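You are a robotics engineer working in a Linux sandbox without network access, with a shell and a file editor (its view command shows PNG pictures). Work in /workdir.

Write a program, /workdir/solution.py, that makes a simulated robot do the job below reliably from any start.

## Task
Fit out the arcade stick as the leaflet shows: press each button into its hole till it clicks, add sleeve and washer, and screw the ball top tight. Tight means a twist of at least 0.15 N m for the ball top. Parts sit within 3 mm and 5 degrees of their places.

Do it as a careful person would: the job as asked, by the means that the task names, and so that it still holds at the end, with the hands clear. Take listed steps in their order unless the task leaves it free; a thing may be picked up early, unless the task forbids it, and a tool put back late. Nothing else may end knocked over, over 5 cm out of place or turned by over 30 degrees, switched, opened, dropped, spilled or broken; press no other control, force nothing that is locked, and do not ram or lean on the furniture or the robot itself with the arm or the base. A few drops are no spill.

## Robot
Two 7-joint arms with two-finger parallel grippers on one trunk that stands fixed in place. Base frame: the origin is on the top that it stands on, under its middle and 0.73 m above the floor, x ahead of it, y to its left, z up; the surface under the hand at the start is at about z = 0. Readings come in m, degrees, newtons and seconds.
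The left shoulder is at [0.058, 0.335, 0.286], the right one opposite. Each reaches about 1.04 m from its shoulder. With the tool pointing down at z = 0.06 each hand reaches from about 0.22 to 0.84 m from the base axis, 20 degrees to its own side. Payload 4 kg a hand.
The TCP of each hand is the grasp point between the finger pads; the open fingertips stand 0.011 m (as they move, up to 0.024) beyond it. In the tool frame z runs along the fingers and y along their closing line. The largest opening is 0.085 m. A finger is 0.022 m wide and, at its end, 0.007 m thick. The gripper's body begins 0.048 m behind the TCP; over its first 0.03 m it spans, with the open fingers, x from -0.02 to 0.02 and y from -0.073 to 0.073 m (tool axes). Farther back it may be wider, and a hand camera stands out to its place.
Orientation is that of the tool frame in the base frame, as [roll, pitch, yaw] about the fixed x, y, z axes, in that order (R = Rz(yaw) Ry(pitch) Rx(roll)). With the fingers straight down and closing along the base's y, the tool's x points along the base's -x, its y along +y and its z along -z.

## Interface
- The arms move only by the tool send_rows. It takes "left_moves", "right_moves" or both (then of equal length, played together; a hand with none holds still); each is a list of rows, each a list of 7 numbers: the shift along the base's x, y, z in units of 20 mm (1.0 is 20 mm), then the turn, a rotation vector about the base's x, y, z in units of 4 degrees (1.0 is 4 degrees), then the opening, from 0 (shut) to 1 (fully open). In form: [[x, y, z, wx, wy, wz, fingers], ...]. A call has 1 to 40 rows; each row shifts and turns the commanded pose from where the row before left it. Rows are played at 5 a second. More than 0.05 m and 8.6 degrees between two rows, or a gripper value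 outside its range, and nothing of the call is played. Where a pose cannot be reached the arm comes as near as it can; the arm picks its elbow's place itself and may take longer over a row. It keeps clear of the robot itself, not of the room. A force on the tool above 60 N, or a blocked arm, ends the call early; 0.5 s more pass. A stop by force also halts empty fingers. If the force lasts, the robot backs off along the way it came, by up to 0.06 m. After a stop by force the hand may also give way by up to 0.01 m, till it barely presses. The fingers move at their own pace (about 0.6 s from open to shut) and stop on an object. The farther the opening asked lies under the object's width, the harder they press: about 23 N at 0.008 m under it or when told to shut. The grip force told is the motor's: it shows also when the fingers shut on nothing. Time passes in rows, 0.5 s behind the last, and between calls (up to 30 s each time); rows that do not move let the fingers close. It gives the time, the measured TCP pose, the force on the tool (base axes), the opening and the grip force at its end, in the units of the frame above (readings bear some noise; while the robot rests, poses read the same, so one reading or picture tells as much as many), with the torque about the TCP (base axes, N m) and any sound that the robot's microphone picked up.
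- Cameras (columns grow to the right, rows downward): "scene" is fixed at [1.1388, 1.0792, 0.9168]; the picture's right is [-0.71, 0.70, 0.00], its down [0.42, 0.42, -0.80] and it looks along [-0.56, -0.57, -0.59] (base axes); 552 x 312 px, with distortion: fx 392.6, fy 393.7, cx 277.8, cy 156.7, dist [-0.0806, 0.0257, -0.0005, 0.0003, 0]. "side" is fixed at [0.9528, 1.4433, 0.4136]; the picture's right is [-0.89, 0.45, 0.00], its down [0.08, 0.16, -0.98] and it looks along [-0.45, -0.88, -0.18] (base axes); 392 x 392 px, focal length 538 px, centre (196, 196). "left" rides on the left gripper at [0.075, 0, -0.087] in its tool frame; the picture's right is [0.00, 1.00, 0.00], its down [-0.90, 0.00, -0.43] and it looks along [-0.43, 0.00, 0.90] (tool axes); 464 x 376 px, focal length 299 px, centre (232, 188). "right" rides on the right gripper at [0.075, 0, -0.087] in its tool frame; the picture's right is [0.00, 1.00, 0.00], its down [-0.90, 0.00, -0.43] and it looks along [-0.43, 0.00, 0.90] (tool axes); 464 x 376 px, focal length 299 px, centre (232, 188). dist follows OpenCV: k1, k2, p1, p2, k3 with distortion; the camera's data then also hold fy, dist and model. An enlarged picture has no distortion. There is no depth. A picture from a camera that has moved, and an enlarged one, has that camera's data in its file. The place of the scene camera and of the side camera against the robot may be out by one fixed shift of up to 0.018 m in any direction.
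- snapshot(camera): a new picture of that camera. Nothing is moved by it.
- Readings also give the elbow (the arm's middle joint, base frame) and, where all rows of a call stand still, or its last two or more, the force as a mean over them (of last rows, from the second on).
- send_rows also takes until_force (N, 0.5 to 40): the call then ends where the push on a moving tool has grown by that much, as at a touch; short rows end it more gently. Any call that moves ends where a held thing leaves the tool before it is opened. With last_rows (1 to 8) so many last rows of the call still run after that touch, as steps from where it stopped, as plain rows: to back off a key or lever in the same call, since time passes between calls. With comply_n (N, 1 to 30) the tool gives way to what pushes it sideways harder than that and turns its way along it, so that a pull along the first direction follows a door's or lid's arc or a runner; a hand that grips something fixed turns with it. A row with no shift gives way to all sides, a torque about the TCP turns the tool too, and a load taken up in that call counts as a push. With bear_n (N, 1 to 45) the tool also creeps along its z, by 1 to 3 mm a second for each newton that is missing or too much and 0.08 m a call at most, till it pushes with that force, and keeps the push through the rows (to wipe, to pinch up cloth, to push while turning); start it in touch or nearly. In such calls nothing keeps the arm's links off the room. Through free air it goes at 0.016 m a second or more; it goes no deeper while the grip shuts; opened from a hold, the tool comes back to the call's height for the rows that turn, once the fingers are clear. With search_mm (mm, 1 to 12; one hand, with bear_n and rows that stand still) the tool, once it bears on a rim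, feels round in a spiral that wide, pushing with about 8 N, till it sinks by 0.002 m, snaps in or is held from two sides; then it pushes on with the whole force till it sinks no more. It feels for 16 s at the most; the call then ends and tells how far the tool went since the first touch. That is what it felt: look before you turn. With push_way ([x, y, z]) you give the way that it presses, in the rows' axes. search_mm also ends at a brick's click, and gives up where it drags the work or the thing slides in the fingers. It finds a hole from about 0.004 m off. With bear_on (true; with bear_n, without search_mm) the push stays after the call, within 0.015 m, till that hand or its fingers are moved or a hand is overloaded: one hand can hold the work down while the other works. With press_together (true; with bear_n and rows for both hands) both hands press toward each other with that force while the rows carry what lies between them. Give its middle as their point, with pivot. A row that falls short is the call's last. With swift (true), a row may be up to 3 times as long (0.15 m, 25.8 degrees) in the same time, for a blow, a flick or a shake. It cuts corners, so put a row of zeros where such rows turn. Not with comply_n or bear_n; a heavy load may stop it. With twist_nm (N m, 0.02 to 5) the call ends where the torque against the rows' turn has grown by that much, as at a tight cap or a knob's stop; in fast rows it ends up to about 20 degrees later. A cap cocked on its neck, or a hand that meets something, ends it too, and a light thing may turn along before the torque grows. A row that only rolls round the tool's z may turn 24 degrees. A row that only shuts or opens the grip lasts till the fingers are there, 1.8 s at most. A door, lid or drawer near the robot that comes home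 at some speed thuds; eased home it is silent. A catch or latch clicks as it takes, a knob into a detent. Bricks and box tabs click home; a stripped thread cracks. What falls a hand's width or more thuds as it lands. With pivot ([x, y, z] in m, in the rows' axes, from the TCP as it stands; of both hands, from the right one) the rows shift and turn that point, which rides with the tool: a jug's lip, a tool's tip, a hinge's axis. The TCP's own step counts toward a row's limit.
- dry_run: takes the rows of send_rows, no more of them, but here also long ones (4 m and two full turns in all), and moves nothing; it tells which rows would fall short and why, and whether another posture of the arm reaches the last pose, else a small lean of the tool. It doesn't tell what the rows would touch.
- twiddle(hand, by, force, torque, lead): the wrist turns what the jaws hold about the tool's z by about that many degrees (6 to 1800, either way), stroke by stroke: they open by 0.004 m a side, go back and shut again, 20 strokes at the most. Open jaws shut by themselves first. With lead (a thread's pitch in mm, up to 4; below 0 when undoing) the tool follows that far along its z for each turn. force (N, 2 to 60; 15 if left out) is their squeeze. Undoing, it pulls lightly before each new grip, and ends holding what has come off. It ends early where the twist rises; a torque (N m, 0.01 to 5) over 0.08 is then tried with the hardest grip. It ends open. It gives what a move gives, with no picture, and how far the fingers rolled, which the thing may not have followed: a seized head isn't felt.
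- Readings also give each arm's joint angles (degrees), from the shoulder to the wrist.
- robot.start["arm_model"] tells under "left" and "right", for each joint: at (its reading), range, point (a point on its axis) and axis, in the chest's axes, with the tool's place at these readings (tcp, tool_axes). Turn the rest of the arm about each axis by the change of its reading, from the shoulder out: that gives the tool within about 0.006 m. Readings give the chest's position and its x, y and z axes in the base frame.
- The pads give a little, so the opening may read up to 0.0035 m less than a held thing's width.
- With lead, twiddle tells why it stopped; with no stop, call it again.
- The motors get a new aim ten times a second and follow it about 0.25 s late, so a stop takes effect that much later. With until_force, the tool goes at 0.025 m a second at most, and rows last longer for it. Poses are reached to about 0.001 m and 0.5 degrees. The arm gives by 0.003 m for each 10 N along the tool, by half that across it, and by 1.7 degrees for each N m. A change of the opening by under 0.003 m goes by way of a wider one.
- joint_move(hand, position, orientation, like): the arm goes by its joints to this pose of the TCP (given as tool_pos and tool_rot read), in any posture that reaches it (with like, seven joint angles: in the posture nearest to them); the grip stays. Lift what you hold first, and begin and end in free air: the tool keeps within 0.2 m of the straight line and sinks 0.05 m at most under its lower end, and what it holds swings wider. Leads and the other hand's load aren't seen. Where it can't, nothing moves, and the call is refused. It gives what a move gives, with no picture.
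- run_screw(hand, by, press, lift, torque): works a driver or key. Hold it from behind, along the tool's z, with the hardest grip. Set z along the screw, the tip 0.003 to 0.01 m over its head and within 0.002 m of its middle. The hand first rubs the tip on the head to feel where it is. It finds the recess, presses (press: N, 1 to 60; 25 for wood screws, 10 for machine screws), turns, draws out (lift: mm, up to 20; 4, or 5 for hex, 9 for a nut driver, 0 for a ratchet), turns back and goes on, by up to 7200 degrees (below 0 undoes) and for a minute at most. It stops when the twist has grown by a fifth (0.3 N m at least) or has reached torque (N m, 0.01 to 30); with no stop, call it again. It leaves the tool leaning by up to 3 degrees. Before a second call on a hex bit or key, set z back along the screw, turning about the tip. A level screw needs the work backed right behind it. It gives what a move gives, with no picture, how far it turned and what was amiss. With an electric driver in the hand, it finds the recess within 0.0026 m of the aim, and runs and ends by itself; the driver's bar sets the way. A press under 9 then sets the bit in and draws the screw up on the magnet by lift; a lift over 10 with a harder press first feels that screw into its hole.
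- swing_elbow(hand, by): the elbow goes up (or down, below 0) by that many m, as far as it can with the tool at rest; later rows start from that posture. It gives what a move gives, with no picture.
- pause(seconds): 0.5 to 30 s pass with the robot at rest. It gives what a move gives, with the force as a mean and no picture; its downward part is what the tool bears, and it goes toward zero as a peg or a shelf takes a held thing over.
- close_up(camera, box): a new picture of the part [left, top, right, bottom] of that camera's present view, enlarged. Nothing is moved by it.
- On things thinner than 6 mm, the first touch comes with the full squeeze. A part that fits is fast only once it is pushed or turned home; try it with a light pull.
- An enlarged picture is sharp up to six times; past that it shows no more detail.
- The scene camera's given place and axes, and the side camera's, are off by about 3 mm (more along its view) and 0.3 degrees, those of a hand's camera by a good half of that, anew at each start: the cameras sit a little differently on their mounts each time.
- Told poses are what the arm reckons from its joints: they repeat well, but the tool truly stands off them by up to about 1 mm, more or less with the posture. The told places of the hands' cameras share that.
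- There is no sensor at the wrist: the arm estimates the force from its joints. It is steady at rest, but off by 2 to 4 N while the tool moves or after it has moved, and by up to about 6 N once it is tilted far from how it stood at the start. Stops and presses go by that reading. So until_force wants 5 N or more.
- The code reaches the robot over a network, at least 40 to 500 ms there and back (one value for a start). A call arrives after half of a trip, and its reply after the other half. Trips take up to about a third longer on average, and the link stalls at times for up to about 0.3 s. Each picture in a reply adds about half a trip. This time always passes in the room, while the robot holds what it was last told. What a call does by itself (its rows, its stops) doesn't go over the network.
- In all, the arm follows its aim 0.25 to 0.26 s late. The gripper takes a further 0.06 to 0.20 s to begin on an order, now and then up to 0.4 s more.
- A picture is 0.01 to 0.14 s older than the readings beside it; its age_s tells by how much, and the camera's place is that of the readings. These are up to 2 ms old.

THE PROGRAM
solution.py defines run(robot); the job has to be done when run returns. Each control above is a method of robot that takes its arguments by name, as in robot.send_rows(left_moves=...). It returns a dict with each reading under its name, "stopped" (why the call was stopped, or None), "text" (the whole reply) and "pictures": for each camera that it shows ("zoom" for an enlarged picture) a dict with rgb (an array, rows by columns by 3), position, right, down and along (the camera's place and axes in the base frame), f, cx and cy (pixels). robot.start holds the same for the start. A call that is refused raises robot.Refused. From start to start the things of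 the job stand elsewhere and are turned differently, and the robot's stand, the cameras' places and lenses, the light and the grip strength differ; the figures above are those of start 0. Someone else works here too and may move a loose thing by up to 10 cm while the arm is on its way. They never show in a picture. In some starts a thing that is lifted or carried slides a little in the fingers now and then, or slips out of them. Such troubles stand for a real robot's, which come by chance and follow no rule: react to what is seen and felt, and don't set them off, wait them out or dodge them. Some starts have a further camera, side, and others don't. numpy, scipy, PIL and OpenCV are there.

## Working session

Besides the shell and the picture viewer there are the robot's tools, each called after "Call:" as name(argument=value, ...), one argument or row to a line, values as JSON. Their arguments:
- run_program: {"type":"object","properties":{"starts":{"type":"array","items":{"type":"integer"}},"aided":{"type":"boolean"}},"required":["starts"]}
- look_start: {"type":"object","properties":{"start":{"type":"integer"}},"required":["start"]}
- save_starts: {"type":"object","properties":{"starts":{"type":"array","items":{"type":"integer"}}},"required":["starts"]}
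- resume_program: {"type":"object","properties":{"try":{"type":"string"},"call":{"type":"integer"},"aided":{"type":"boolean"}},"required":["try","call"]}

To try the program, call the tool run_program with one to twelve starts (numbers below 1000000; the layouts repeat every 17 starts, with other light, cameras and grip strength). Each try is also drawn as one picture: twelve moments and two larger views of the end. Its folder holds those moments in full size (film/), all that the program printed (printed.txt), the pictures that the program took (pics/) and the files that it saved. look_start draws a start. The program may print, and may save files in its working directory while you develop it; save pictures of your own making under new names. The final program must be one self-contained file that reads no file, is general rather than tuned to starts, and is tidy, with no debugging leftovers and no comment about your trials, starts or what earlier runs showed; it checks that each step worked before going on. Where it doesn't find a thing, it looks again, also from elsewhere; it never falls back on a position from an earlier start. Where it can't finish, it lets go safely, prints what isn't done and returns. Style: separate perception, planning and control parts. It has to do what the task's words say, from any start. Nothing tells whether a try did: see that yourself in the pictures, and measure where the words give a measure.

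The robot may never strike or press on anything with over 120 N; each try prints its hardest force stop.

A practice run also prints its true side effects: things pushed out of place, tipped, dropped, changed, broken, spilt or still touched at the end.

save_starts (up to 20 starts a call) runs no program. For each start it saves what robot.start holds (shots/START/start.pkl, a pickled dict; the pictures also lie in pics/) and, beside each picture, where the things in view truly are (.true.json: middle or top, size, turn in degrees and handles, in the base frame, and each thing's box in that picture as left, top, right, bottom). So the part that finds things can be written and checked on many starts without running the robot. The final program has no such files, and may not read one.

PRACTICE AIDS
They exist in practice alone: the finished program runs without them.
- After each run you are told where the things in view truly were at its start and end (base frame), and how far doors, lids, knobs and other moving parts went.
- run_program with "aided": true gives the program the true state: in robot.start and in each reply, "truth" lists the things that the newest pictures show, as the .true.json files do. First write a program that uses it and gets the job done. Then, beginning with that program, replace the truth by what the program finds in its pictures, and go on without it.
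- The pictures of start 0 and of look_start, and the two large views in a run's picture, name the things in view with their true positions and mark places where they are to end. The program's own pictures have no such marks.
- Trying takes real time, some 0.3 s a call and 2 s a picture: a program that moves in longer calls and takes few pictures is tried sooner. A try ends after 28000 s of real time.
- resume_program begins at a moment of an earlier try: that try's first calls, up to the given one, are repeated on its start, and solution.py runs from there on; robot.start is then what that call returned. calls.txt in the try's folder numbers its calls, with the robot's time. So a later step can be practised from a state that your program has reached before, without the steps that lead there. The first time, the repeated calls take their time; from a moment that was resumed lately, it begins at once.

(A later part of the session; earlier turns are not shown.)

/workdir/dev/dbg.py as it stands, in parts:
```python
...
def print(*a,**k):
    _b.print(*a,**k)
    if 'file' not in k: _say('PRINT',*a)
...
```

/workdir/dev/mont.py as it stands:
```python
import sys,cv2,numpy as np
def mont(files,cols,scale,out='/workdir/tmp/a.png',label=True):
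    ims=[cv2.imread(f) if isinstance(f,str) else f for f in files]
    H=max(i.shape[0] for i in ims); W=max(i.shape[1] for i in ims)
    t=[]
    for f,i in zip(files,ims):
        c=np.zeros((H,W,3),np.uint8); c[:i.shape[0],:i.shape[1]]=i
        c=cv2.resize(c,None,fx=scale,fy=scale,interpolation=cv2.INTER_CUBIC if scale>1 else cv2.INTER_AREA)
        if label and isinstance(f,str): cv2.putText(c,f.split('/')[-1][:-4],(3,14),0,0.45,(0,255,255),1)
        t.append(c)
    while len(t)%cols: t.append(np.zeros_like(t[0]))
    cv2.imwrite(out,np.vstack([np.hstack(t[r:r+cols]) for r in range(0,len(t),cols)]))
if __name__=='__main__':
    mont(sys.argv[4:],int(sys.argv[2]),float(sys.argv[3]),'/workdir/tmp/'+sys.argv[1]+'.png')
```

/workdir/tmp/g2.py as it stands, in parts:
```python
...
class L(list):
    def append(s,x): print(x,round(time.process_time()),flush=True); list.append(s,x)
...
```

Call:
run_program(
  starts=[8,5,14,7],
  aided=true,
)

```text
start 8: the program ran to its end; ended at 643 s after 369 calls; force stops 0; side effects: none; picture: runs/011_start8/film.png
truly, at the start (base frame, m): arcade stick case middle [0.504, 0.362, 0.05], turned -117.0 degrees; shaft sleeve middle [0.226, 0.338, 0.016], turned 85.0 degrees; dust washer middle [0.457, 0.111, 0.016], turned -135.0 degrees; small start button middle [0.419, -0.094, 0.016], turned 40.0 degrees; red push button middle [0.249, 0.124, 0.022], turned -21.0 degrees; yellow push button middle [0.185, 0.156, 0.022], turned 174.0 degrees; green push button middle [0.361, 0.105, 0.022], turned -80.0 degrees; blue push button middle [0.192, 0.306, 0.016], turned -114.0 degrees; white push button middle [0.335, 0.233, 0.022], turned 154.0 degrees; blue push button middle [0.458, 0.03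, 0.022], turned 80.0 degrees; red push button middle [0.38, 0.181, 0.022], turned -3.0 degrees; yellow push button middle [0.375, -0.023, 0.022], turned 3.0 degrees; ball top middle [0.193, 0.042, 0.023], turned -33.0 degrees; orange t-shirt middle [0.19, -0.143, 0.032], its own corners (two of the hem, then the upper outer ends) [[0.137, -0.202, 0.001], [0.182, -0.145, 0.001], [0.294, -0.178, 0.001], [0.097, -0.128, 0.001]], the middle of its top edge [0.265, -0.1, 0.005], 20% lying open; project mat middle [0.484, 0.251, 0.008], turned -135.0 degrees
truly, at the end (base frame, m): arcade stick case middle [0.504, 0.362, 0.05], turned -116.0 degrees; shaft sleeve middle [0.226, 0.338, 0.016], turned 85.0 degrees; dust washer middle [0.457, 0.111, 0.016], turned -135.0 degrees; small start button middle [0.582, 0.361, 0.05], turned 146.0 degrees; red push button middle [0.463, 0.304, 0.05], turned 10.0 degrees; yellow push button middle [0.514, 0.319, 0.05], turned -89.0 degrees; green push button middle [0.498, 0.286, 0.05], turned -25.0 degrees; blue push button middle [0.476, 0.257, 0.05], turned -85.0 degrees; white push button middle [0.483, 0.375, 0.05], turned -163.0 degrees; blue push button middle [0.479, 0.336, 0.05], turned 179.0 degrees; red push button middle [0.518, 0.357, 0.05], turned 51.0 degrees; yellow push button middle [0.442, 0.274, 0.05], turned -6.0 degrees; ball top middle [0.193, 0.042, 0.023], turned -33.0 degrees; orange t-shirt middle [0.19, -0.143, 0.032], its own corners (two of the hem, then the upper outer ends) [[0.137, -0.202, 0.001], [0.182, -0.145, 0.001], [0.294, -0.178, 0.001], [0.097, -0.128, 0.001]], the middle of its top edge [0.265, -0.1, 0.005], 20% lying open; project mat middle [0.484, 0.251, 0.008], turned -135.0 degrees
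Step 10 (sleeve): the part is not where it was; trying again.
Step 10 (sleeve): no arm can get hold of the part; trying again.
Step 10 (sleeve): no arm can get hold of the part; trying again.
Step 10 (sleeve): no arm can get hold of the part; trying again.
Step 10 (sleeve): no arm can get hold of the part; trying again.
Step 10 (sleeve): no arm can get hold of the part; trying again.
Step 10 (sleeve): no arm can get hold of the part; trying again.
Step 10 (sleeve): no arm can get hold of the part; trying again.
Step 10 (sleeve): no arm can get hold of the part; trying again.
Step 10 (sleeve): no arm can get hold of the part; trying again.
Step 10 (sleeve): no arm can get hold of the part; trying again.
Step 10 (sleeve): no arm can get hold of the part; trying again.
Step 10 (sleeve): no arm can get hold of the part; trying again.
Step 10 (sleeve): no arm can get hold of the part; trying again.
Not done: sleeve, washer, ball
calls 369 t 642.9 cpu 84

start 5: the program ran to its end; ended at 346 s after 298 calls; force stops 0; side effects: none; picture: runs/011_start5/film.png
truly, at the start (base frame, m): arcade stick case middle [0.54, 0.379, 0.05], turned 1.0 degrees; shaft sleeve middle [0.395, -0.023, 0.022], turned 127.0 degrees; dust washer middle [0.457, 0.111, 0.016], turned -135.0 degrees; small start button middle [0.44, 0.038, 0.022], turned 130.0 degrees; red push button middle [0.253, 0.156, 0.022], turned 32.0 degrees; yellow push button middle [0.324, 0.136, 0.022], turned 104.0 degrees; green push button middle [0.362, 0.212, 0.022], turned -39.0 degrees; blue push button middle [0.285, 0.081, 0.022], turned -79.0 degrees; white push button middle [0.204, 0.245, 0.016], turned 44.0 degrees; blue push button middle [0.144, 0.191, 0.016], turned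 39.0 degrees; red push button middle [0.276, 0.252, 0.022], turned 134.0 degrees; yellow push button middle [0.338, -0.096, 0.022], turned 135.0 degrees; ball top middle [0.24, 0.016, 0.023], turned -130.0 degrees; orange t-shirt middle [0.19, -0.143, 0.032], its own corners (two of the hem, then the upper outer ends) [[0.137, -0.202, 0.001], [0.182, -0.145, 0.001], [0.294, -0.178, 0.001], [0.097, -0.128, 0.001]], the middle of its top edge [0.265, -0.1, 0.005], 20% lying open; project mat middle [0.484, 0.251, 0.008], turned -135.0 degrees
truly, at the end (base frame, m): arcade stick case middle [0.54, 0.379, 0.05], turned 1.0 degrees; shaft sleeve middle [0.395, -0.023, 0.022], turned 127.0 degrees; dust washer middle [0.457, 0.111, 0.016], turned -135.0 degrees; small start button middle [0.505, 0.449, 0.048], turned 137.0 degrees; red push button middle [0.253, 0.156, 0.022], turned 32.0 degrees; yellow push button middle [0.574, 0.408, 0.05], turned 174.0 degrees; green push button middle [0.543, 0.201, 0.022], turned -112.0 degrees; blue push button middle [0.285, 0.081, 0.022], turned -79.0 degrees; white push button middle [0.204, 0.245, 0.016], turned 44.0 degrees; blue push button middle [0.144, 0.191, 0.016], turned 39.0 degrees; red push button middle [0.538, 0.393, 0.05], turned 158.0 degrees; yellow push button middle [0.338, -0.096, 0.022], turned 135.0 degrees; ball top middle [0.24, 0.016, 0.023], turned -130.0 degrees; orange t-shirt middle [0.19, -0.143, 0.032], its own corners (two of the hem, then the upper outer ends) [[0.137, -0.202, 0.001], [0.182, -0.145, 0.001], [0.294, -0.178, 0.001], [0.097, -0.128, 0.001]], the middle of its top edge [0.265, -0.1, 0.005], 20% lying open; project mat middle [0.484, 0.251, 0.008], turned -135.0 degrees
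Step 2 (red): the fingers did not close on the part; trying again.
Step 2 (red): the part is not where it was; trying again.
Step 4 (green): the part slipped out of the fingers; trying again.
Step 4 (green): there is no free way for the arm; trying again.
Step 4 (green): there is no free way for the arm; trying again.
Step 4 (green): there is no free way for the arm; trying again.
Step 4 (green): there is no free way for the arm; trying again.
Step 4 (green): there is no free way for the arm; trying again.
Step 4 (green): there is no free way for the arm; trying again.
Step 4 (green): there is no free way for the arm; trying again.
Step 4 (green): there is no free way for the arm; trying again.
Step 4 (green): there is no free way for the arm; trying again.
Step 4 (green): there is no free way for the arm; trying again.
Step 4 (green): there is no free way for the arm; trying again.
Step 4 (green): there is no free way for the arm; trying again.
Step 4 (green): there is no free way for the arm; trying again.
Not done: green, blue, white, blue, red, yellow, sleeve, washer, ball
calls 298 t 345.8 cpu 48

start 14: the program ran to its end; ended at 1403 s after 764 calls; force stops 0; side effects: none; picture: runs/011_start14/film.png
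truly, at the start (base frame, m): arcade stick case middle [0.518, 0.378, 0.05], turned 176.0 degrees; shaft sleeve middle [0.195, 0.146, 0.022], turned 79.0 degrees; dust washer middle [0.422, 0.076, 0.016], turned -135.0 degrees; small start button middle [0.089, 0.007, 0.013], turned -30.0 degrees; red push button middle [0.1, 0.224, 0.016], turned -82.0 degrees; yellow push button middle [0.191, 0.262, 0.016], turned 153.0 degrees; green push button middle [0.377, -0.049, 0.022], turned 94.0 degrees; blue push button middle [0.178, 0.098, 0.022], turned 167.0 degrees; white push button middle [0.26, -0.014, 0.022], turned -128.0 degrees; blue push button middle [0.24, 0.201, 0.022], turned 59.0 degrees; red push button middle [0.385, 0.127, 0.022], turned 16.0 degrees; yellow push button middle [0.247, 0.089, 0.022], turned 30.0 degrees; ball top middle [0.322, 0.266, 0.023], turned -83.0 degrees; orange t-shirt middle [0.155, -0.179, 0.032], its own corners (two of the hem, then the upper outer ends) [[0.102, -0.238, 0.001], [0.147, -0.181, 0.001], [0.259, -0.213, 0.001], [0.062, -0.163, 0.001]], the middle of its top edge [0.23, -0.135, 0.005], 20% lying open
truly, at the end (base frame, m): arcade stick case middle [0.518, 0.377, 0.05], turned 176.0 degrees; shaft sleeve middle [0.599, 0.371, 0.068], turned 99.0 degrees; dust washer middle [0.599, 0.371, 0.059], turned -114.0 degrees; small start button middle [0.546, 0.305, 0.05], turned 33.0 degrees; red push button middle [0.449, 0.394, 0.05], turned -11.0 degrees; yellow push button middle [0.482, 0.352, 0.05], turned -124.0 degrees; green push button middle [0.446, 0.355, 0.05], turned 93.0 degrees; blue push button middle [0.41, 0.364, 0.05], turned -173.0 degrees; white push button middle [0.522, 0.402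, 0.05], turned -74.0 degrees; blue push button middle [0.485, 0.391, 0.05], turned 168.0 degrees; red push button middle [0.519, 0.363, 0.05], turned 57.0 degrees; yellow push button middle [0.413, 0.402, 0.05], turned 17.0 degrees; ball top middle [0.6, 0.371, 0.101], turned -60.0 degrees; orange t-shirt middle [0.155, -0.179, 0.032], its own corners (two of the hem, then the upper outer ends) [[0.102, -0.238, 0.001], [0.147, -0.181, 0.001], [0.259, -0.213, 0.001], [0.062, -0.163, 0.001]], the middle of its top edge [0.23, -0.135, 0.005], 20% lying open
Step 5 (blue): the fingers did not close on the part; trying again.
Step 7 (blue): the part is not where it was; trying again.
Step 10 (sleeve): the part is not in its place; trying again.
Step 12 (ball): the ball top had to be turned again; trying again.
Step 12 (ball): the ball top had to be turned again; trying again.
Step 12 (ball): the ball top had to be turned again; trying again.
Step 12 (ball): the ball top had to be turned again; trying again.
Step 12 (ball): the ball top had to be turned again; trying again.
Step 12 (ball): the ball top had to be turned again; trying again.
Step 12 (ball): the ball top had to be turned again; trying again.
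Step 12 (ball): the ball top had to be turned again; trying again.
Step 12 (ball): the ball top had to be turned again; trying again.
Step 12 (ball): the ball top had to be turned again; trying again.
Step 12 (ball): the ball top had to be turned again; trying again.
Step 12 (ball): the ball top had to be turned again; trying again.
Step 12 (ball): the ball top had to be turned again; trying again.
Step 12 (ball): the ball top had to be turned again; trying again.
Not done: ball
calls 764 t 1403.2 cpu 87

start 7: the program ran to its end; ended at 598 s after 369 calls; force stops 0; side effects: none; picture: runs/011_start7/film.png
truly, at the start (base frame, m): arcade stick case middle [0.561, 0.286, 0.05], turned -145.0 degrees; shaft sleeve middle [0.414, 0.031, 0.022], turned 44.0 degrees; dust washer middle [0.422, 0.076, 0.016], turned -135.0 degrees; small start button middle [0.332, 0.095, 0.022], turned 161.0 degrees; red push button middle [0.209, 0.062, 0.022], turned 73.0 degrees; yellow push button middle [0.293, 0.163, 0.022], turned -141.0 degrees; green push button middle [0.325, 0.303, 0.022], turned 16.0 degrees; blue push button middle [0.195, 0.287, 0.016], turned -82.0 degrees; white push button middle [0.142, 0.111, 0.022], turned 114.0 degrees; blue push button middle [0.302, -0.033, 0.022], turned 46.0 degrees; red push button middle [0.223, 0.145, 0.022], turned 98.0 degrees; yellow push button middle [0.366, -0.063, 0.022], turned 38.0 degrees; ball top middle [0.163, 0.211, 0.016], turned 57.0 degrees; orange t-shirt middle [0.155, -0.179, 0.032], its own corners (two of the hem, then the upper outer ends) [[0.102, -0.238, 0.001], [0.147, -0.181, 0.001], [0.259, -0.213, 0.001], [0.062, -0.163, 0.001]], the middle of its top edge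 [0.23, -0.135, 0.005], 20% lying open; project mat middle [0.449, 0.216, 0.008], turned -135.0 degrees; arcade stick leaflet middle [0.644, 0.015, 0.133], turned -135.0 degrees
truly, at the end (base frame, m): arcade stick case middle [0.561, 0.286, 0.05], turned -145.0 degrees; shaft sleeve middle [0.414, 0.031, 0.022], turned 44.0 degrees; dust washer middle [0.422, 0.076, 0.016], turned -135.0 degrees; small start button middle [0.629, 0.248, 0.05], turned -177.0 degrees; red push button middle [0.497, 0.256, 0.05], turned 168.0 degrees; yellow push button middle [0.549, 0.244, 0.05], turned -89.0 degrees; green push button middle [0.519, 0.223, 0.05], turned 26.0 degrees; blue push button middle [0.486, 0.208, 0.05], turned -62.0 degrees; white push button middle [0.548, 0.308, 0.05], turned 178.0 degrees; blue push button middle [0.527, 0.276, 0.05], turned 173.0 degrees; red push button middle [0.57, 0.276, 0.05], turned -155.0 degrees; yellow push button middle [0.464, 0.24, 0.05], turned -13.0 degrees; ball top middle [0.163, 0.211, 0.016], turned 57.0 degrees; orange t-shirt middle [0.155, -0.179, 0.032], its own corners (two of the hem, then the upper outer ends) [[0.102, -0.238, 0.001], [0.147, -0.181, 0.001], [0.259, -0.213, 0.001], [0.062, -0.163, 0.001]], the middle of its top edge [0.23, -0.135, 0.005], 20% lying open; project mat middle [0.449, 0.216, 0.008], turned -135.0 degrees
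Step 7 (blue): the fingers did not close on the part; trying again.
Step 7 (blue): the part is not where it was; trying again.
Step 10 (sleeve): no arm can get hold of the part; trying again.
Step 10 (sleeve): no arm can get hold of the part; trying again.
Step 10 (sleeve): no arm can get hold of the part; trying again.
Step 10 (sleeve): no arm can get hold of the part; trying again.
Step 10 (sleeve): no arm can get hold of the part; trying again.
Step 10 (sleeve): no arm can get hold of the part; trying again.
Step 10 (sleeve): no arm can get hold of the part; trying again.
Step 10 (sleeve): no arm can get hold of the part; trying again.
Step 10 (sleeve): no arm can get hold of the part; trying again.
Step 10 (sleeve): no arm can get hold of the part; trying again.
Step 10 (sleeve): no arm can get hold of the part; trying again.
Step 10 (sleeve): no arm can get hold of the part; trying again.
Step 10 (sleeve): no arm can get hold of the part; trying again.
Step 10 (sleeve): no arm can get hold of the part; trying again.
Not done: sleeve, washer, ball
calls 369 t 598.1 cpu 98
```

```bash
cd /workdir && cat > dev/lg <<'E'
#!/bin/bash
# lg run pattern [before] [after] [occurrence]
f=/workdir/runs/$1/calls.log
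n=$(grep -v "^[0-9]* \(snapshot\|close_up\)" $f | grep -n -- "$2" | sed -n "${5:-1}p" | cut -d: -f1)
python3 - "$f" $n ${3:-10} ${4:-10} <<'P'
import sys,re
f,n,b,a=sys.argv[1],*map(int,sys.argv[2:]); out=[]; last=''
for l in open(f):
    l=l.rstrip()
    if re.match(r'\d+ (snapshot|close_up)',l): last=l.split()[0]; continue
    l=re.sub(r' q \[.*?\]','',l); l=re.sub(r' +',' ',l).replace('send_rows','rows').replace('joint_move','jm').replace("'until_force': ",'uf')
    out.append(((last+l) if re.match(r' # (ident|held|case|place|hole)',l) else l)[:230])
print('\n'.join(out[max(0,n-1-b):n+a]))
P
E
chmod +x dev/lg; dev/lg 011_start8 "PRINT" 8 16; echo; dev/lg 011_start7 "attempt ('sleeve" 0 8;  grep "identify.*-> sleeve" runs/011_start7/calls.log | cut -c1-200
```

```text
361 rows l t 597.8 [0.4405, 0.2764, 0.1407] [-178.9, 0.0, -165.2] F [1.8, 1.0, -1.1] gap 0.0
 # >> attempt ('sleeve', 0, 0.019)
 # >> approach ('sleeve', 0, 0.019)
 # plan_pick sleeve [226.6 337.6 32.4] ax [0. 0. 1.] tilt 0.0 sc 0.86 lean<= 50 -> ('cost 2.7 clear 5.6', 'lean', 19, 'low', np.False_) cpu 0.7
362 jm l t 600.9 [0.2328, 0.3373, 0.1351] [180.0, -18.9, -179.8] F [1.2, -0.9, -1.1] gap 0.0
363 rows l t 602.2 [0.2325, 0.3374, 0.1349] [179.9, -19.1, -179.8] F [0.9, -1.1, -1.2] gap 0.0
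364 rows l t 604.1 [0.2325, 0.3374, 0.1348] [179.9, -19.1, -179.8] F [0.8, -1.2, -1.3] gap 0.0554
365 # identify sleeve [227. 338. 23.] -> None
 # PRINT Step 10 (sleeve): the part is not where it was; trying again.
 # >> attempt ('sleeve', 0, 0.019)
 # >> search
366 jm l t 607.9 [0.2563, 0.3266, 0.2491] [179.9, -26.1, 159.8] F [0.4, -0.7, -1.7] gap 0.0554
367 rows l t 609.1 [0.2564, 0.3266, 0.2489] [179.9, -26.1, 159.9] F [0.3, -0.8, -1.4] gap 0.0554
 # >> approach ('sleeve', 0, 0.019)
 # plan_pick sleeve [498.7 -7. 4. ] ax [-0.689 -0.723 -0.055] tilt 93.2 sc 0.60 lean<= 50 -> [] cpu 0.0
 # plan_pick sleeve [498.7 -7. 4. ] ax [-0.689 -0.723 -0.055] tilt 93.2 sc 0.60 lean<= 50 -> [] cpu 0.0
 # plan_pick sleeve [498.7 -7. 4. ] ax [-0.689 -0.723 -0.055] tilt 93.2 sc 0.60 lean<= 90 -> [] cpu 0.0
 # plan_pick sleeve [498.7 -7. 4. ] ax [-0.689 -0.723 -0.055] tilt 93.2 sc 0.60 lean<= 90 -> [] cpu 0.0
 # plan_pick sleeve [498.7 -7. 4. ] ax [-0.689 -0.723 -0.055] tilt 93.2 sc 0.60 lean<= 135 -> [] cpu 0.1
 # plan_pick sleeve [498.7 -7. 4. ] ax [-0.689 -0.723 -0.055] tilt 93.2 sc 0.60 lean<= 135 -> [] cpu 0.1
 # plan_pick sleeve [498.7 -7. 4. ] ax [-0.689 -0.723 -0.055] tilt 93.2 sc 0.60 lean<= 50 -> [] cpu 0.0
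 # plan_pick sleeve [498.7 -7. 4. ] ax [-0.689 -0.723 -0.055] tilt 93.2 sc 0.60 lean<= 50 -> [] cpu 0.0
 # plan_pick sleeve [498.7 -7. 4. ] ax [-0.689 -0.723 -0.055] tilt 93.2 sc 0.60 lean<= 50 -> [] cpu 0.0
 # plan_pick sleeve [498.7 -7. 4. ] ax [-0.689 -0.723 -0.055] tilt 93.2 sc 0.60 lean<= 90 -> [] cpu 0.0
 # plan_pick sleeve [498.7 -7. 4. ] ax [-0.689 -0.723 -0.055] tilt 93.2 sc 0.60 lean<= 90 -> [] cpu 0.0

 # >> attempt ('sleeve', 0, 0.019)
 # >> approach ('sleeve', 0, 0.019)
 # plan_pick sleeve [468.2 -57. 25.3] ax [0.329 0.006 0.944] tilt 19.2 sc 0.55 lean<= 50 -> [] cpu 0.1
 # plan_pick sleeve [468.2 -57. 25.3] ax [0.329 0.006 0.944] tilt 19.2 sc 0.55 lean<= 50 -> [] cpu 0.1
 # plan_pick sleeve [468.2 -57. 25.3] ax [0.329 0.006 0.944] tilt 19.2 sc 0.55 lean<= 90 -> [] cpu 0.1
 # plan_pick sleeve [468.2 -57. 25.3] ax [0.329 0.006 0.944] tilt 19.2 sc 0.55 lean<= 90 -> [] cpu 0.1
 # plan_pick sleeve [468.2 -57. 25.3] ax [0.329 0.006 0.944] tilt 19.2 sc 0.55 lean<= 135 -> [] cpu 0.1
 # plan_pick sleeve [468.2 -57. 25.3] ax [0.329 0.006 0.944] tilt 19.2 sc 0.55 lean<= 135 -> [] cpu 0.1
 # plan_pick sleeve [468.2 -57. 25.3] ax [0.329 0.006 0.944] tilt 19.2 sc 0.55 lean<= 50 -> [] cpu 0.1
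   # identify sleeve [461. -49.  20.] -> sleeve [468.2 -57.   25.3] ax [0.329 0.006 0.944] tilt 19.2 sc 0.55 | err [ 51.3 -88.1  -5.2] true tilt 0
```

```bash
cd /workdir && dev/lg 011_start5 "PRINT" 16 14; echo; dev/lg 011_start5 "slipped" 8 42
```

```text
 # >> approach ('red', 2, 0.002)
 # plan_pick red [276. 252.5 32.7] ax [0. 0. 1.] tilt 0.0 sc 0.71 lean<= 30 -> ('cost 2.3 clear 5.7', 'lean', 10, 'low', np.False_) cpu 0.7
81 jm l t 107.7 [0.2791, 0.252, 0.1329] [179.9, -10.2, 179.9] F [1.7, 0.8, 0.3] gap 0.0
82 rows l t 108.7 [0.2795, 0.2521, 0.1328] [180.0, -10.2, -180.0] F [2.2, 0.5, -0.3] gap 0.0
83 rows l t 110.4 [0.2795, 0.2521, 0.1328] [180.0, -10.2, -180.0] F [1.4, -0.2, -0.2] gap 0.0549
84 # identify red [276. 253. 23.] -> red [276.7 253.1 31.9] ax [0.004 0.002 1. ] tilt 0.2 sc 0.77 | err [0.7 1.1 0.1] true tilt 0
 # plan_pick red [276.7 253.1 31.9] ax [0. 0. 1.] tilt 0.0 sc 0.77 lean<= 30 -> ('cost 2.0 clear 5.7', 'lean', 10, 'low', np.False_) cpu 0.7
86 jm l t 113.5 [0.2793, 0.2533, 0.1331] [180.0, -10.2, -180.0] F [1.6, -0.2, 0.9] gap 0.0549
87 rows l t 114.6 [0.2794, 0.2533, 0.1331] [179.9, -10.2, -180.0] F [1.7, 0.3, 0.8] gap 0.0549
 # >> pick
88 rows l t 116.2 [0.2797, 0.2535, 0.1329] [179.9, -10.2, -180.0] F [2.2, -0.9, 1.0] gap 0.044
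89 rows l t 120.1 [0.2796, 0.2532, 0.0527] [-179.6, -9.8, 180.0] F [1.8, -2.4, 1.9] gap 0.044 {uf7.0}
90 rows l t 121.6 [0.28, 0.2533, 0.0495] [-179.6, -9.8, 180.0] F [0.8, 0.0, 2.6] gap 0.044 {uf6.0}
91 rows l t 123.2 [0.2801, 0.2534, 0.0495] [-179.6, -9.7, -180.0] F [1.6, -0.3, 2.9] gap 0.0
92 rows l t 125.1 [0.2801, 0.2533, 0.0495] [-179.6, -9.7, -180.0] F [2.1, -0.5, 2.3] gap 0.0437
93 rows l t 127.3 [0.2797, 0.2535, 0.132] [180.0, -10.1, 180.0] F [1.5, -2.1, 0.0] gap 0.0437
 # PRINT Step 2 (red): the fingers did not close on the part; trying again.
 # >> attempt ('red', 2, 0.002)
 # >> approach ('red', 2, 0.002)
 # plan_pick red [276.7 253.1 31.9] ax [0. 0. 1.] tilt 0.0 sc 0.77 lean<= 30 -> ('cost 2.3 clear 5.7', 'lean', 10, 'low', np.False_) cpu 0.7
94 jm l t 129.6 [0.2801, 0.2521, 0.1326] [-179.9, -10.1, 170.0] F [1.3, 0.1, -1.0] gap 0.0437
95 rows l t 130.6 [0.28, 0.2523, 0.1326] [-179.9, -10.1, 170.1] F [1.2, -0.4, -0.6] gap 0.0437
96 rows l t 132.1 [0.28, 0.2523, 0.1326] [-179.9, -10.1, 170.1] F [1.3, 0.0, -0.6] gap 0.0557
97 # identify red [277. 253. 22.] -> None
 # PRINT Step 2 (red): the part is not where it was; trying again.
 # >> attempt ('red', 2, 0.002)
 # >> search
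98 jm l t 135.5 [0.3068, 0.2642, 0.2486] [180.0, -25.8, -160.0] F [1.3, 1.1, 0.7] gap 0.0557
99 rows l t 136.6 [0.3068, 0.2642, 0.2485] [180.0, -25.8, -160.0] F [1.6, 0.8, 0.9] gap 0.0557
101 # identify red [314. 203. 20.] -> red [318.6 200.9 30.7] ax [-0.026 0.019 0.999] tilt 1.8 sc 0.76 | err [ 0.8 -0.2 -1.1] true tilt 0
 # >> approach ('red', 2, 0.002)

179 rows l t 253.2 [0.3626, 0.2132, 0.0526] [-179.9, -0.1, 160.0] F [0.9, 0.0, 2.3] gap 0.0445 {uf7.0}
180 rows l t 254.7 [0.3626, 0.2136, 0.0495] [180.0, -0.1, 160.1] F [2.1, -1.0, 0.5] gap 0.0445 {uf6.0}
181 rows l t 256.4 [0.3627, 0.2137, 0.0496] [180.0, -0.1, 160.1] F [0.2, -0.3, 1.3] gap 0.0328
182 rows l t 259.4 [0.3624, 0.2123, 0.1299] [180.0, -0.1, 160.1] F [1.2, 1.7, 0.0] gap 0.0328
183 # held green [ 0. 0. 18.7] ax [ 0. 0. -1.] tilt 180.0 sc 0.00 -> green [ 0.3 0.3 18. ] ax [-0.006 0.003 -1. ] tilt 179.6 sc 0.72 | err [0.1 0.7 0.1] true tilt 0
 # >> carry ('green', 4, 0.002)
184 rows l t 261.4 [0.3625, 0.2125, 0.1596] [180.0, 0.0, 160.1] F [1.4, 0.3, 0.0] gap 0.0328
185 jm l t 263.6 [0.5503, 0.3162, 0.1713] [-178.8, 2.0, 156.4] F [1.0, 3.2, 0.9] gap 0.0 heard: thud / stopped (left hand): the held thing left the tool; the commanded pose is now the measured one
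 # PRINT Step 4 (green): the part slipped out of the fingers; trying again.
 # >> attempt ('green', 4, 0.002)
 # >> search
186 jm l t 267.3 [0.5566, 0.2849, 0.2487] [-180.0, -25.7, 100.2] F [2.2, -2.4, -1.6] gap 0.0
187 rows l t 268.3 [0.5557, 0.2846, 0.249] [-180.0, -25.7, 100.2] F [2.6, -2.1, -1.4] gap 0.0
189 jm l t 271.2 [0.5812, 0.2834, 0.2891] [-179.9, -25.9, 59.9] F [1.3, -1.6, 0.9] gap 0.0
190 rows l t 272.2 [0.5811, 0.2834, 0.2887] [-179.9, -25.9, 59.9] F [2.0, -1.7, 1.4] gap 0.0
192 jm l t 274.6 [0.4092, 0.0994, 0.289] [-180.0, -26.1, 40.0] F [0.6, -1.8, 1.8] gap 0.0
193 rows l t 275.7 [0.4097, 0.0997, 0.2888] [180.0, -26.0, 40.1] F [0.3, -0.7, 1.4] gap 0.0
195 # identify green [491. 197. 20.] -> green [480.3 199.7 22. ] ax [-0.96 0.266 0.086] tilt 85.1 sc 0.62 | err [ 1.7 1.1 -0.9] true tilt 85
 # >> approach ('green', 4, 0.002)
 # plan_pick green [480.3 199.7 22. ] ax [-0.96 0.266 0.086] tilt 85.1 sc 0.62 lean<= 30 -> [] cpu 0.0
 # plan_pick green [480.3 199.7 22. ] ax [-0.96 0.266 0.086] tilt 85.1 sc 0.62 lean<= 30 -> [] cpu 0.0
 # plan_pick green [480.3 199.7 22. ] ax [-0.96 0.266 0.086] tilt 85.1 sc 0.62 lean<= 90 -> ('cost 5.4 clear 5.7', 'lean', 57, 'low', np.False_) cpu 1.0
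196 jm l t 281.1 [0.4718, 0.2024, 0.1339] [-179.8, -28.0, -15.8] F [0.7, -0.1, 0.9] gap 0.0
197 rows l t 282.2 [0.4719, 0.2024, 0.1339] [-179.8, -28.0, -15.6] F [1.4, -0.1, 1.0] gap 0.0
198 rows l t 284.0 [0.4719, 0.2023, 0.1339] [-179.8, -28.0, -15.7] F [1.7, -0.6, 0.5] gap 0.0552
199 # identify green [490. 197. 21.] -> green [480.3 199.8 22.2] ax [-0.962 0.261 0.074] tilt 85.7 sc 0.65 | err [ 1.7 1.2 -0.5] true tilt 85
 # plan_pick green [480.3 199.8 22.2] ax [-0.962 0.261 0.074] tilt 85.7 sc 0.65 lean<= 30 -> [] cpu 0.0
 # plan_pick green [480.3 199.8 22.2] ax [-0.962 0.261 0.074] tilt 85.7 sc 0.65 lean<= 30 -> [] cpu 0.0
 # plan_pick green [480.3 199.8 22.2] ax [-0.962 0.261 0.074] tilt 85.7 sc 0.65 lean<= 90 -> ('cost 4.9 clear 5.7', 'lean', 57, 'low', np.False_) cpu 1.0
201 jm l t 287.5 [0.4718, 0.2024, 0.1338] [179.9, -28.6, -15.0] F [1.7, -0.2, 1.7] gap 0.0552
202 rows l t 288.6 [0.4718, 0.2024, 0.1339] [179.9, -28.6, -15.0] F [2.0, 0.2, 1.3] gap 0.0552
 # >> pick
203 rows l t 290.2 [0.4718, 0.2024, 0.1338] [179.9, -28.6, -15.0] F [1.6, -0.3, 1.7] gap 0.044
204 rows l t 294.7 [0.4713, 0.2021, 0.0416] [-179.9, -28.8, -15.5] F [0.7, -3.1, 1.1] gap 0.044 {uf7.0}
205 rows l t 296.2 [0.4716, 0.2023, 0.0394] [-179.9, -28.8, -15.5] F [0.0, -0.8, 0.9] gap 0.044 {uf6.0}
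206 rows l t 297.8 [0.4716, 0.2022, 0.0394] [-179.9, -28.8, -15.5] F [1.0, -0.7, 1.1] gap 0.0325
207 rows l t 301.1 [0.4715, 0.2023, 0.1345] [-179.9, -28.9, -15.4] F [2.3, -1.0, 0.3] gap 0.0325
208 # held green [ 0. -0. 18.7] ax [-0.839 -0. -0.545] tilt 123.0 sc 0.00 -> green [-0.6 -0.7 19.8] ax [-0.827 -0.002 -0.562] tilt 124.2 sc 0.59 | err [ 0.8 1. -1. ] true tilt 85
 # >> put_down ('green', 4, 0.002)
209 rows l t 303.2 [0.471, 0.2019, 0.1464] [180.0, -28.8, -15.4] F [1.5, -1.1, 1.0] gap 0.0325
210 jm REFUSED it found no way there; nothing moved {'hand': '', 'position': [0.475, -0.033, 0.424], 'like': [-66.566, -2.923, -105.927, 116.938, -33.968, -2.102, 78.473], 'orientation': [-123.066, -36.824, -105.396]}
211 jm l t 304.9 [0.5165, 0.2083, 0.2636] [-155.8, -43.0, -42.2] F [1.7, -1.7, -1.2] gap 0.0325
212 jm REFUSED it found no way there; nothing moved {'hand': '', 'position': [0.484, 0.169, 0.153], 'like': [-93.293, -45.974, -122.446, 137.548, -28.54, -20.819, 147.283], 'orientation': [-179.751, 55.797, -167.868]}
213 jm REFUSED it found no way there; nothing moved {'hand': '', 'position': [0.441, -0.076, 0.378], 'like': [-80.654, -8.43, -121.835, 112.251, -22.905, 9.908, 74.755], 'orientation': [-130.563, -25.207, -110.986]}
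214 jm REFUSED it found no way there; nothing moved {'hand': '', 'position': [0.448, -0.008, 0.265], 'like': [-76.776, -23.546, -113.958, 119.644, -7.751, 7.896, 76.444], 'orientation': [-134.162, 5.775, -114.215]}
215 jm REFUSED it found no way there; nothing moved {'hand': '', 'position': [0.447, -0.041, 0.361], 'like': [-68.645, -10.064, -108.827, 119.709, -29.837, 0.599, 82.392], 'orientation': [-125.959, -21.767, -109.501]}
216 jm REFUSED it found no way there; nothing moved {'hand': '', 'position': [0.524, 0.169, 0.153], 'like': [-99.697, -46.798, -123.389, 132.708, -22.561, -19.871, 144.908], 'orientation': [-179.751, 55.797, -167.868]}
 # PRINT Step 4 (green): there is no free way for the arm; trying again.
 # >> attempt ('green', 4, 0.002)
 # >> carry ('green', 4, 0.002)
 # >> put_down ('green', 4, 0.002)
```

```bash
cd /workdir && grep -n -B1 "identify.*-> sleeve" runs/011_start7/calls.log runs/011_start8/calls.log runs/011_start14/calls.log | cut -c1-190; dev/lg 011_start14 "PRINT Step 10" 32 22 | cut -c1-200
```

```text
runs/011_start7/calls.log-62-39 close_up left 
runs/011_start7/calls.log:63:   # identify sleeve [461. -49.  20.] -> sleeve [468.2 -57.   25.3] ax [0.329 0.006 0.944] tilt 19.2 sc 0.55 | err [ 51.3 -88.1  -5.2] true tilt 0
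--
runs/011_start8/calls.log-88-56 close_up left 
runs/011_start8/calls.log:89:   # identify sleeve [231. 335.  20.] -> sleeve [226.6 337.6  32.4] ax [ 0.002 -0.     1.   ] tilt 0.1 sc 0.86 | err [ 0.6 -0.4  7.4] true tilt 0
--
runs/011_start8/calls.log-417-265 close_up left 
runs/011_start8/calls.log:418:   # identify sleeve [491.  -3.  20.] -> sleeve [498.7  -7.    4. ] ax [-0.689 -0.723 -0.055] tilt 93.2 sc 0.60 | err [ 278.9 -338.5  -11.5] true tilt 0
--
runs/011_start14/calls.log-55-36 close_up left 
runs/011_start14/calls.log:56:   # identify sleeve [197. 146.  20.] -> sleeve [198.  145.2  34.3] ax [ 0.003 -0.003  1.   ] tilt 0.2 sc 0.87 | err [ 3.  -0.7  3.3] true tilt 0
--
runs/011_start14/calls.log-687-433 close_up left 
runs/011_start14/calls.log:688:   # identify sleeve [198. 145.  25.] -> sleeve [196.5 147.4  35. ] ax [-0.004  0.004  1.   ] tilt 0.3 sc 0.80 | err [1.6 1.4 4. ] true tilt 0
--
runs/011_start14/calls.log-752-474 close_up left 
runs/011_start14/calls.log:753:   # identify sleeve [602. 371.  72.] -> sleeve [601.4 370.5  81.3] ax [ 0.007 -0.01   1.   ] tilt 0.7 sc 0.63 | err [ 1.3 -0.4  4.4] true tilt 0
441 rows l t 702.5 [0.1972, 0.1446, 0.0538] [-179.7, -10.2, 100.3] F [0.9, -0.6, 0.4] gap 0.0137
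442 rows l t 705.6 [0.1971, 0.1442, 0.1343] [-179.8, -10.2, 99.8] F [0.4, -0.2, -0.1] gap 0.0137
443 # held sleeve [ 0. -0. 18.4] ax [ 0.174 0. -0.985] tilt 170.0 sc 0.00 -> sleeve [-0.8 0.2 19.1] ax [ 0.184 0.037 -0.982] tilt 169.2 sc 0.70 | err [0.5 1.6 3.4] true tilt 2
 # >> carry ('sleeve', 0, 0.019)
444 rows l t 707.5 [0.1969, 0.1444, 0.1558] [-179.8, -10.2, 99.8] F [0.7, -0.8, -0.7] gap 0.0137
445 jm l t 711.4 [0.6001, 0.3698, 0.1556] [177.8, -10.8, 128.1] F [0.4, -0.6, -0.3] gap 0.0137
446 rows l t 712.5 [0.6001, 0.3695, 0.1559] [177.8, -10.8, 128.0] F [1.1, 0.1, 1.0] gap 0.0137
447 # held sleeve [-0.8 0.2 19.1] ax [ 0.184 0.037 -0.982] tilt 169.2 sc 0.70 -> sleeve [-0.7 0.1 19.2] ax [ 0.183 0.032 -0.983] tilt 169.3 sc 0.75 | err [-1. 1.4 3.9] true tilt 1
448 # case [517.9 378. 58.7] [ 0.22 -0.13 175.78] moved [ 0.3 -0.4 0.3] share 0.97
 # >> insert ('sleeve', 0, 0.019)
449 rows l t 714.6 [0.6014, 0.3688, 0.1417] [178.2, -10.5, 128.0] F [0.1, 0.1, 0.3] gap 0.0137
450 # held sleeve [-0.7 0.1 19.2] ax [ 0.183 0.032 -0.983] tilt 169.3 sc 0.75 -> sleeve [-0.4 0. 19. ] ax [ 0.182 0.033 -0.983] tilt 169.3 sc 0.72 | err [-1. 1.6 3.9] true tilt 0
451 # case [517.8 378.1 58.8] [ 0.27 -0.15 175.74] moved [-0. 0.1 0.2] share 0.98
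452 rows l t 716.4 [0.6013, 0.3688, 0.1408] [178.2, -10.6, 128.0] F [0.6, -0.8, -0.4] gap 0.0137
453 rows l t 722.1 [0.6003, 0.3702, 0.0997] [178.2, -10.7, 128.0] F [-1.1, 0.5, 0.6] gap 0.0137 {uf6.0} stopped in row 23 (left hand): TOUCH
 # inserted True height 22.4
 # >> leave_in_place ('sleeve', 0, 0.019)
454 rows l t 723.6 [0.6013, 0.37, 0.0997] [178.2, -10.7, 128.0] F [0.7, -0.5, -0.1] gap 0.0175
455 rows l t 725.7 [0.6012, 0.3694, 0.1448] [178.2, -10.7, 128.0] F [1.0, -0.3, -0.4] gap 0.0175
 # >> look_at_place ('sleeve', 0, 0.019)
456 jm l t 728.2 [0.5799, 0.4059, 0.1839] [180.0, 10.1, 120.2] F [0.4, -0.4, -0.5] gap 0.0175
457 rows l t 729.3 [0.5801, 0.4059, 0.1837] [180.0, 10.1, 120.2] F [0.0, -0.1, -0.3] gap 0.0175
459 # case [517.6 378.1 58.5] [ 0.27 -0.15 175.78] moved [-0.2 0. -0.3] share 0.99
460 # place sleeve [598.6 374. 80.2] ax [0.005 0.001 1. ] tilt 0.3 sc 0.63 offset [-0.8 2. 3. ] | err [-1.4 3. 3.2] true tilt 0
461 jm l t 737.2 [0.5698, 0.3473, 0.1834] [-179.9, 9.9, -140.2] F [0.0, 1.2, 0.2] gap 0.0175
462 rows l t 738.3 [0.5698, 0.3473, 0.1832] [-179.9, 9.8, -140.2] F [0.2, 0.7, 0.2] gap 0.0175
464 # case [518. 377.7 58.5] [ 0.14 -0.12 175.79] moved [ 0.3 -0.4 0. ] share 0.99
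465 # place sleeve [598.9 370.8 79.5] ax [-0.011 -0.015 1. ] tilt 1.1 sc 0.56 offset [-0.9 -0.9 2.2] | err [-1. -0.1 2.6] true tilt 0
466 jm l t 744.9 [0.63, 0.3467, 0.1832] [179.8, 9.9, -40.2] F [0.3, -0.6, 0.5] gap 0.0175
467 rows l t 746.0 [0.63, 0.3467, 0.1835] [179.8, 9.9, -40.3] F [-0.1, -0.3, 0.5] gap 0.0175
469 # case [518.3 378.3 58.7] [ 0.15 -0.02 175.82] moved [0.3 0.6 0.2] share 0.96
470 # place sleeve [602.3 370.7 80.6] ax [-0.017 0.015 1. ] tilt 1.3 sc 0.69 offset [ 2.3 -1.7 3. ] | err [ 2.5 -0.5 3.6] true tilt 0
 # PRINT Step 10 (sleeve): the part is not in its place; trying again.
 # >> attempt ('sleeve', 0, 0.019)
 # >> approach ('sleeve', 0, 0.019)
 # plan_pick sleeve [602.5 370.5 80.6] ax [0. 0. 1.] tilt 0.0 sc 0.69 lean<= 50 -> ('cost 1.8 clear 5.5', 'lean', 0, 'low', np.False_) cpu 0.3
471 jm l t 749.5 [0.6018, 0.3707, 0.1444] [-179.9, -0.1, -59.8] F [1.2, -0.2, -0.8] gap 0.0175
472 rows l t 750.6 [0.6021, 0.3705, 0.1445] [-179.9, -0.1, -59.8] F [0.7, -1.2, -0.7] gap 0.0175
473 rows l t 752.4 [0.602, 0.3705, 0.1444] [-179.9, -0.1, -59.8] F [0.7, -0.9, -0.4] gap 0.0556
474 # identify sleeve [602. 371. 72.] -> sleeve [601.4 370.5 81.3] ax [ 0.007 -0.01 1. ] tilt 0.7 sc 0.63 | err [ 1.3 -0.4 4.4] true tilt 0
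 # plan_pick sleeve [601.3 370.6 81.4] ax [0. 0. 1.] tilt 0.0 sc 0.63 lean<= 50 -> ('cost 1.4 clear 5.5', 'lean', 0, 'low', np.False_) cpu 0.3
476 rows l t 755.0 [0.602, 0.3705, 0.1444] [-179.9, -0.1, -59.8] F [0.7, -0.9, 0.4] gap 0.0556
 # >> pick
477 rows l t 756.5 [0.602, 0.3706, 0.1444] [-179.9, -0.1, -59.8] F [1.4, -1.5, 0.4] gap 0.0236
478 rows l t 759.0 [0.6017, 0.3703, 0.1019] [-180.0, 0.0, -60.3] F [0.4, -0.9, -1.1] gap 0.0236 {uf7.0}
479 rows l t 760.6 [0.6018, 0.3704, 0.0986] [-180.0, 0.0, -60.3] F [0.6, -0.7, 0.6] gap 0.0236 {uf6.0}
480 rows l t 762.1 [0.6013, 0.3697, 0.0996] [179.9, 0.0, -60.3] F [-1.1, -3.2, 1.1] gap 0.0137
481 rows l t 764.2 [0.6017, 0.3704, 0.1438] [-180.0, 0.0, -60.3] F [0.2, 0.4, -0.3] gap 0.0137
482 # held sleeve [ 0. 0. 18.4] ax [ 0. 0. -1.] tilt 180.0 sc 0.00 -> sleeve [-1.5 -1. 19.1] ax [-0.03 -0.011 -0.999] tilt 178.2 sc 0.66 | err [ 1.9 -1.1 3.7] true tilt 1
 # >> carry ('sleeve', 0, 0.019)
483 rows l t 765.9 [0.6021, 0.3707, 0.1556] [-180.0, 0.0, -60.3] F [0.2, 0.2, -0.2] gap 0.0137
484 jm l t 767.0 [0.5998, 0.3695, 0.1559] [-179.4, 1.9, -64.0] F [-0.6, -0.3, 0.1] gap 0.0137
485 rows l t 768.1 [0.5999, 0.3695, 0.1557] [-179.4, 1.8, -63.9] F [-0.6, -0.7, -0.8] gap 0.0137
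486 # held sleeve [-1.5 -1. 19.1] ax [-0.03 -0.011 -0.999] tilt 178.2 sc 0.66 -> sleeve [-1.9 -0.8 19.2] ax [-0.029 -0.011 -1. ] tilt 178.2 sc 0.69 | err [ 1.7 -0.8 2.6] true tilt 1
487 # case [518.2 378. 58.4] [ 0.18 0.02 175.83] moved [-0.1 -0.3 -0.3] share 0.99
```

```bash
cd /workdir && python3 dev/mont.py a 3 1 runs/011_start14/o433.jpg runs/011_start14/o450.jpg runs/011_start14/o460.jpg runs/011_start8/o365.jpg runs/011_start8/o265.jpg runs/011_start7/o039.jpg
```

```text
(no output)
```

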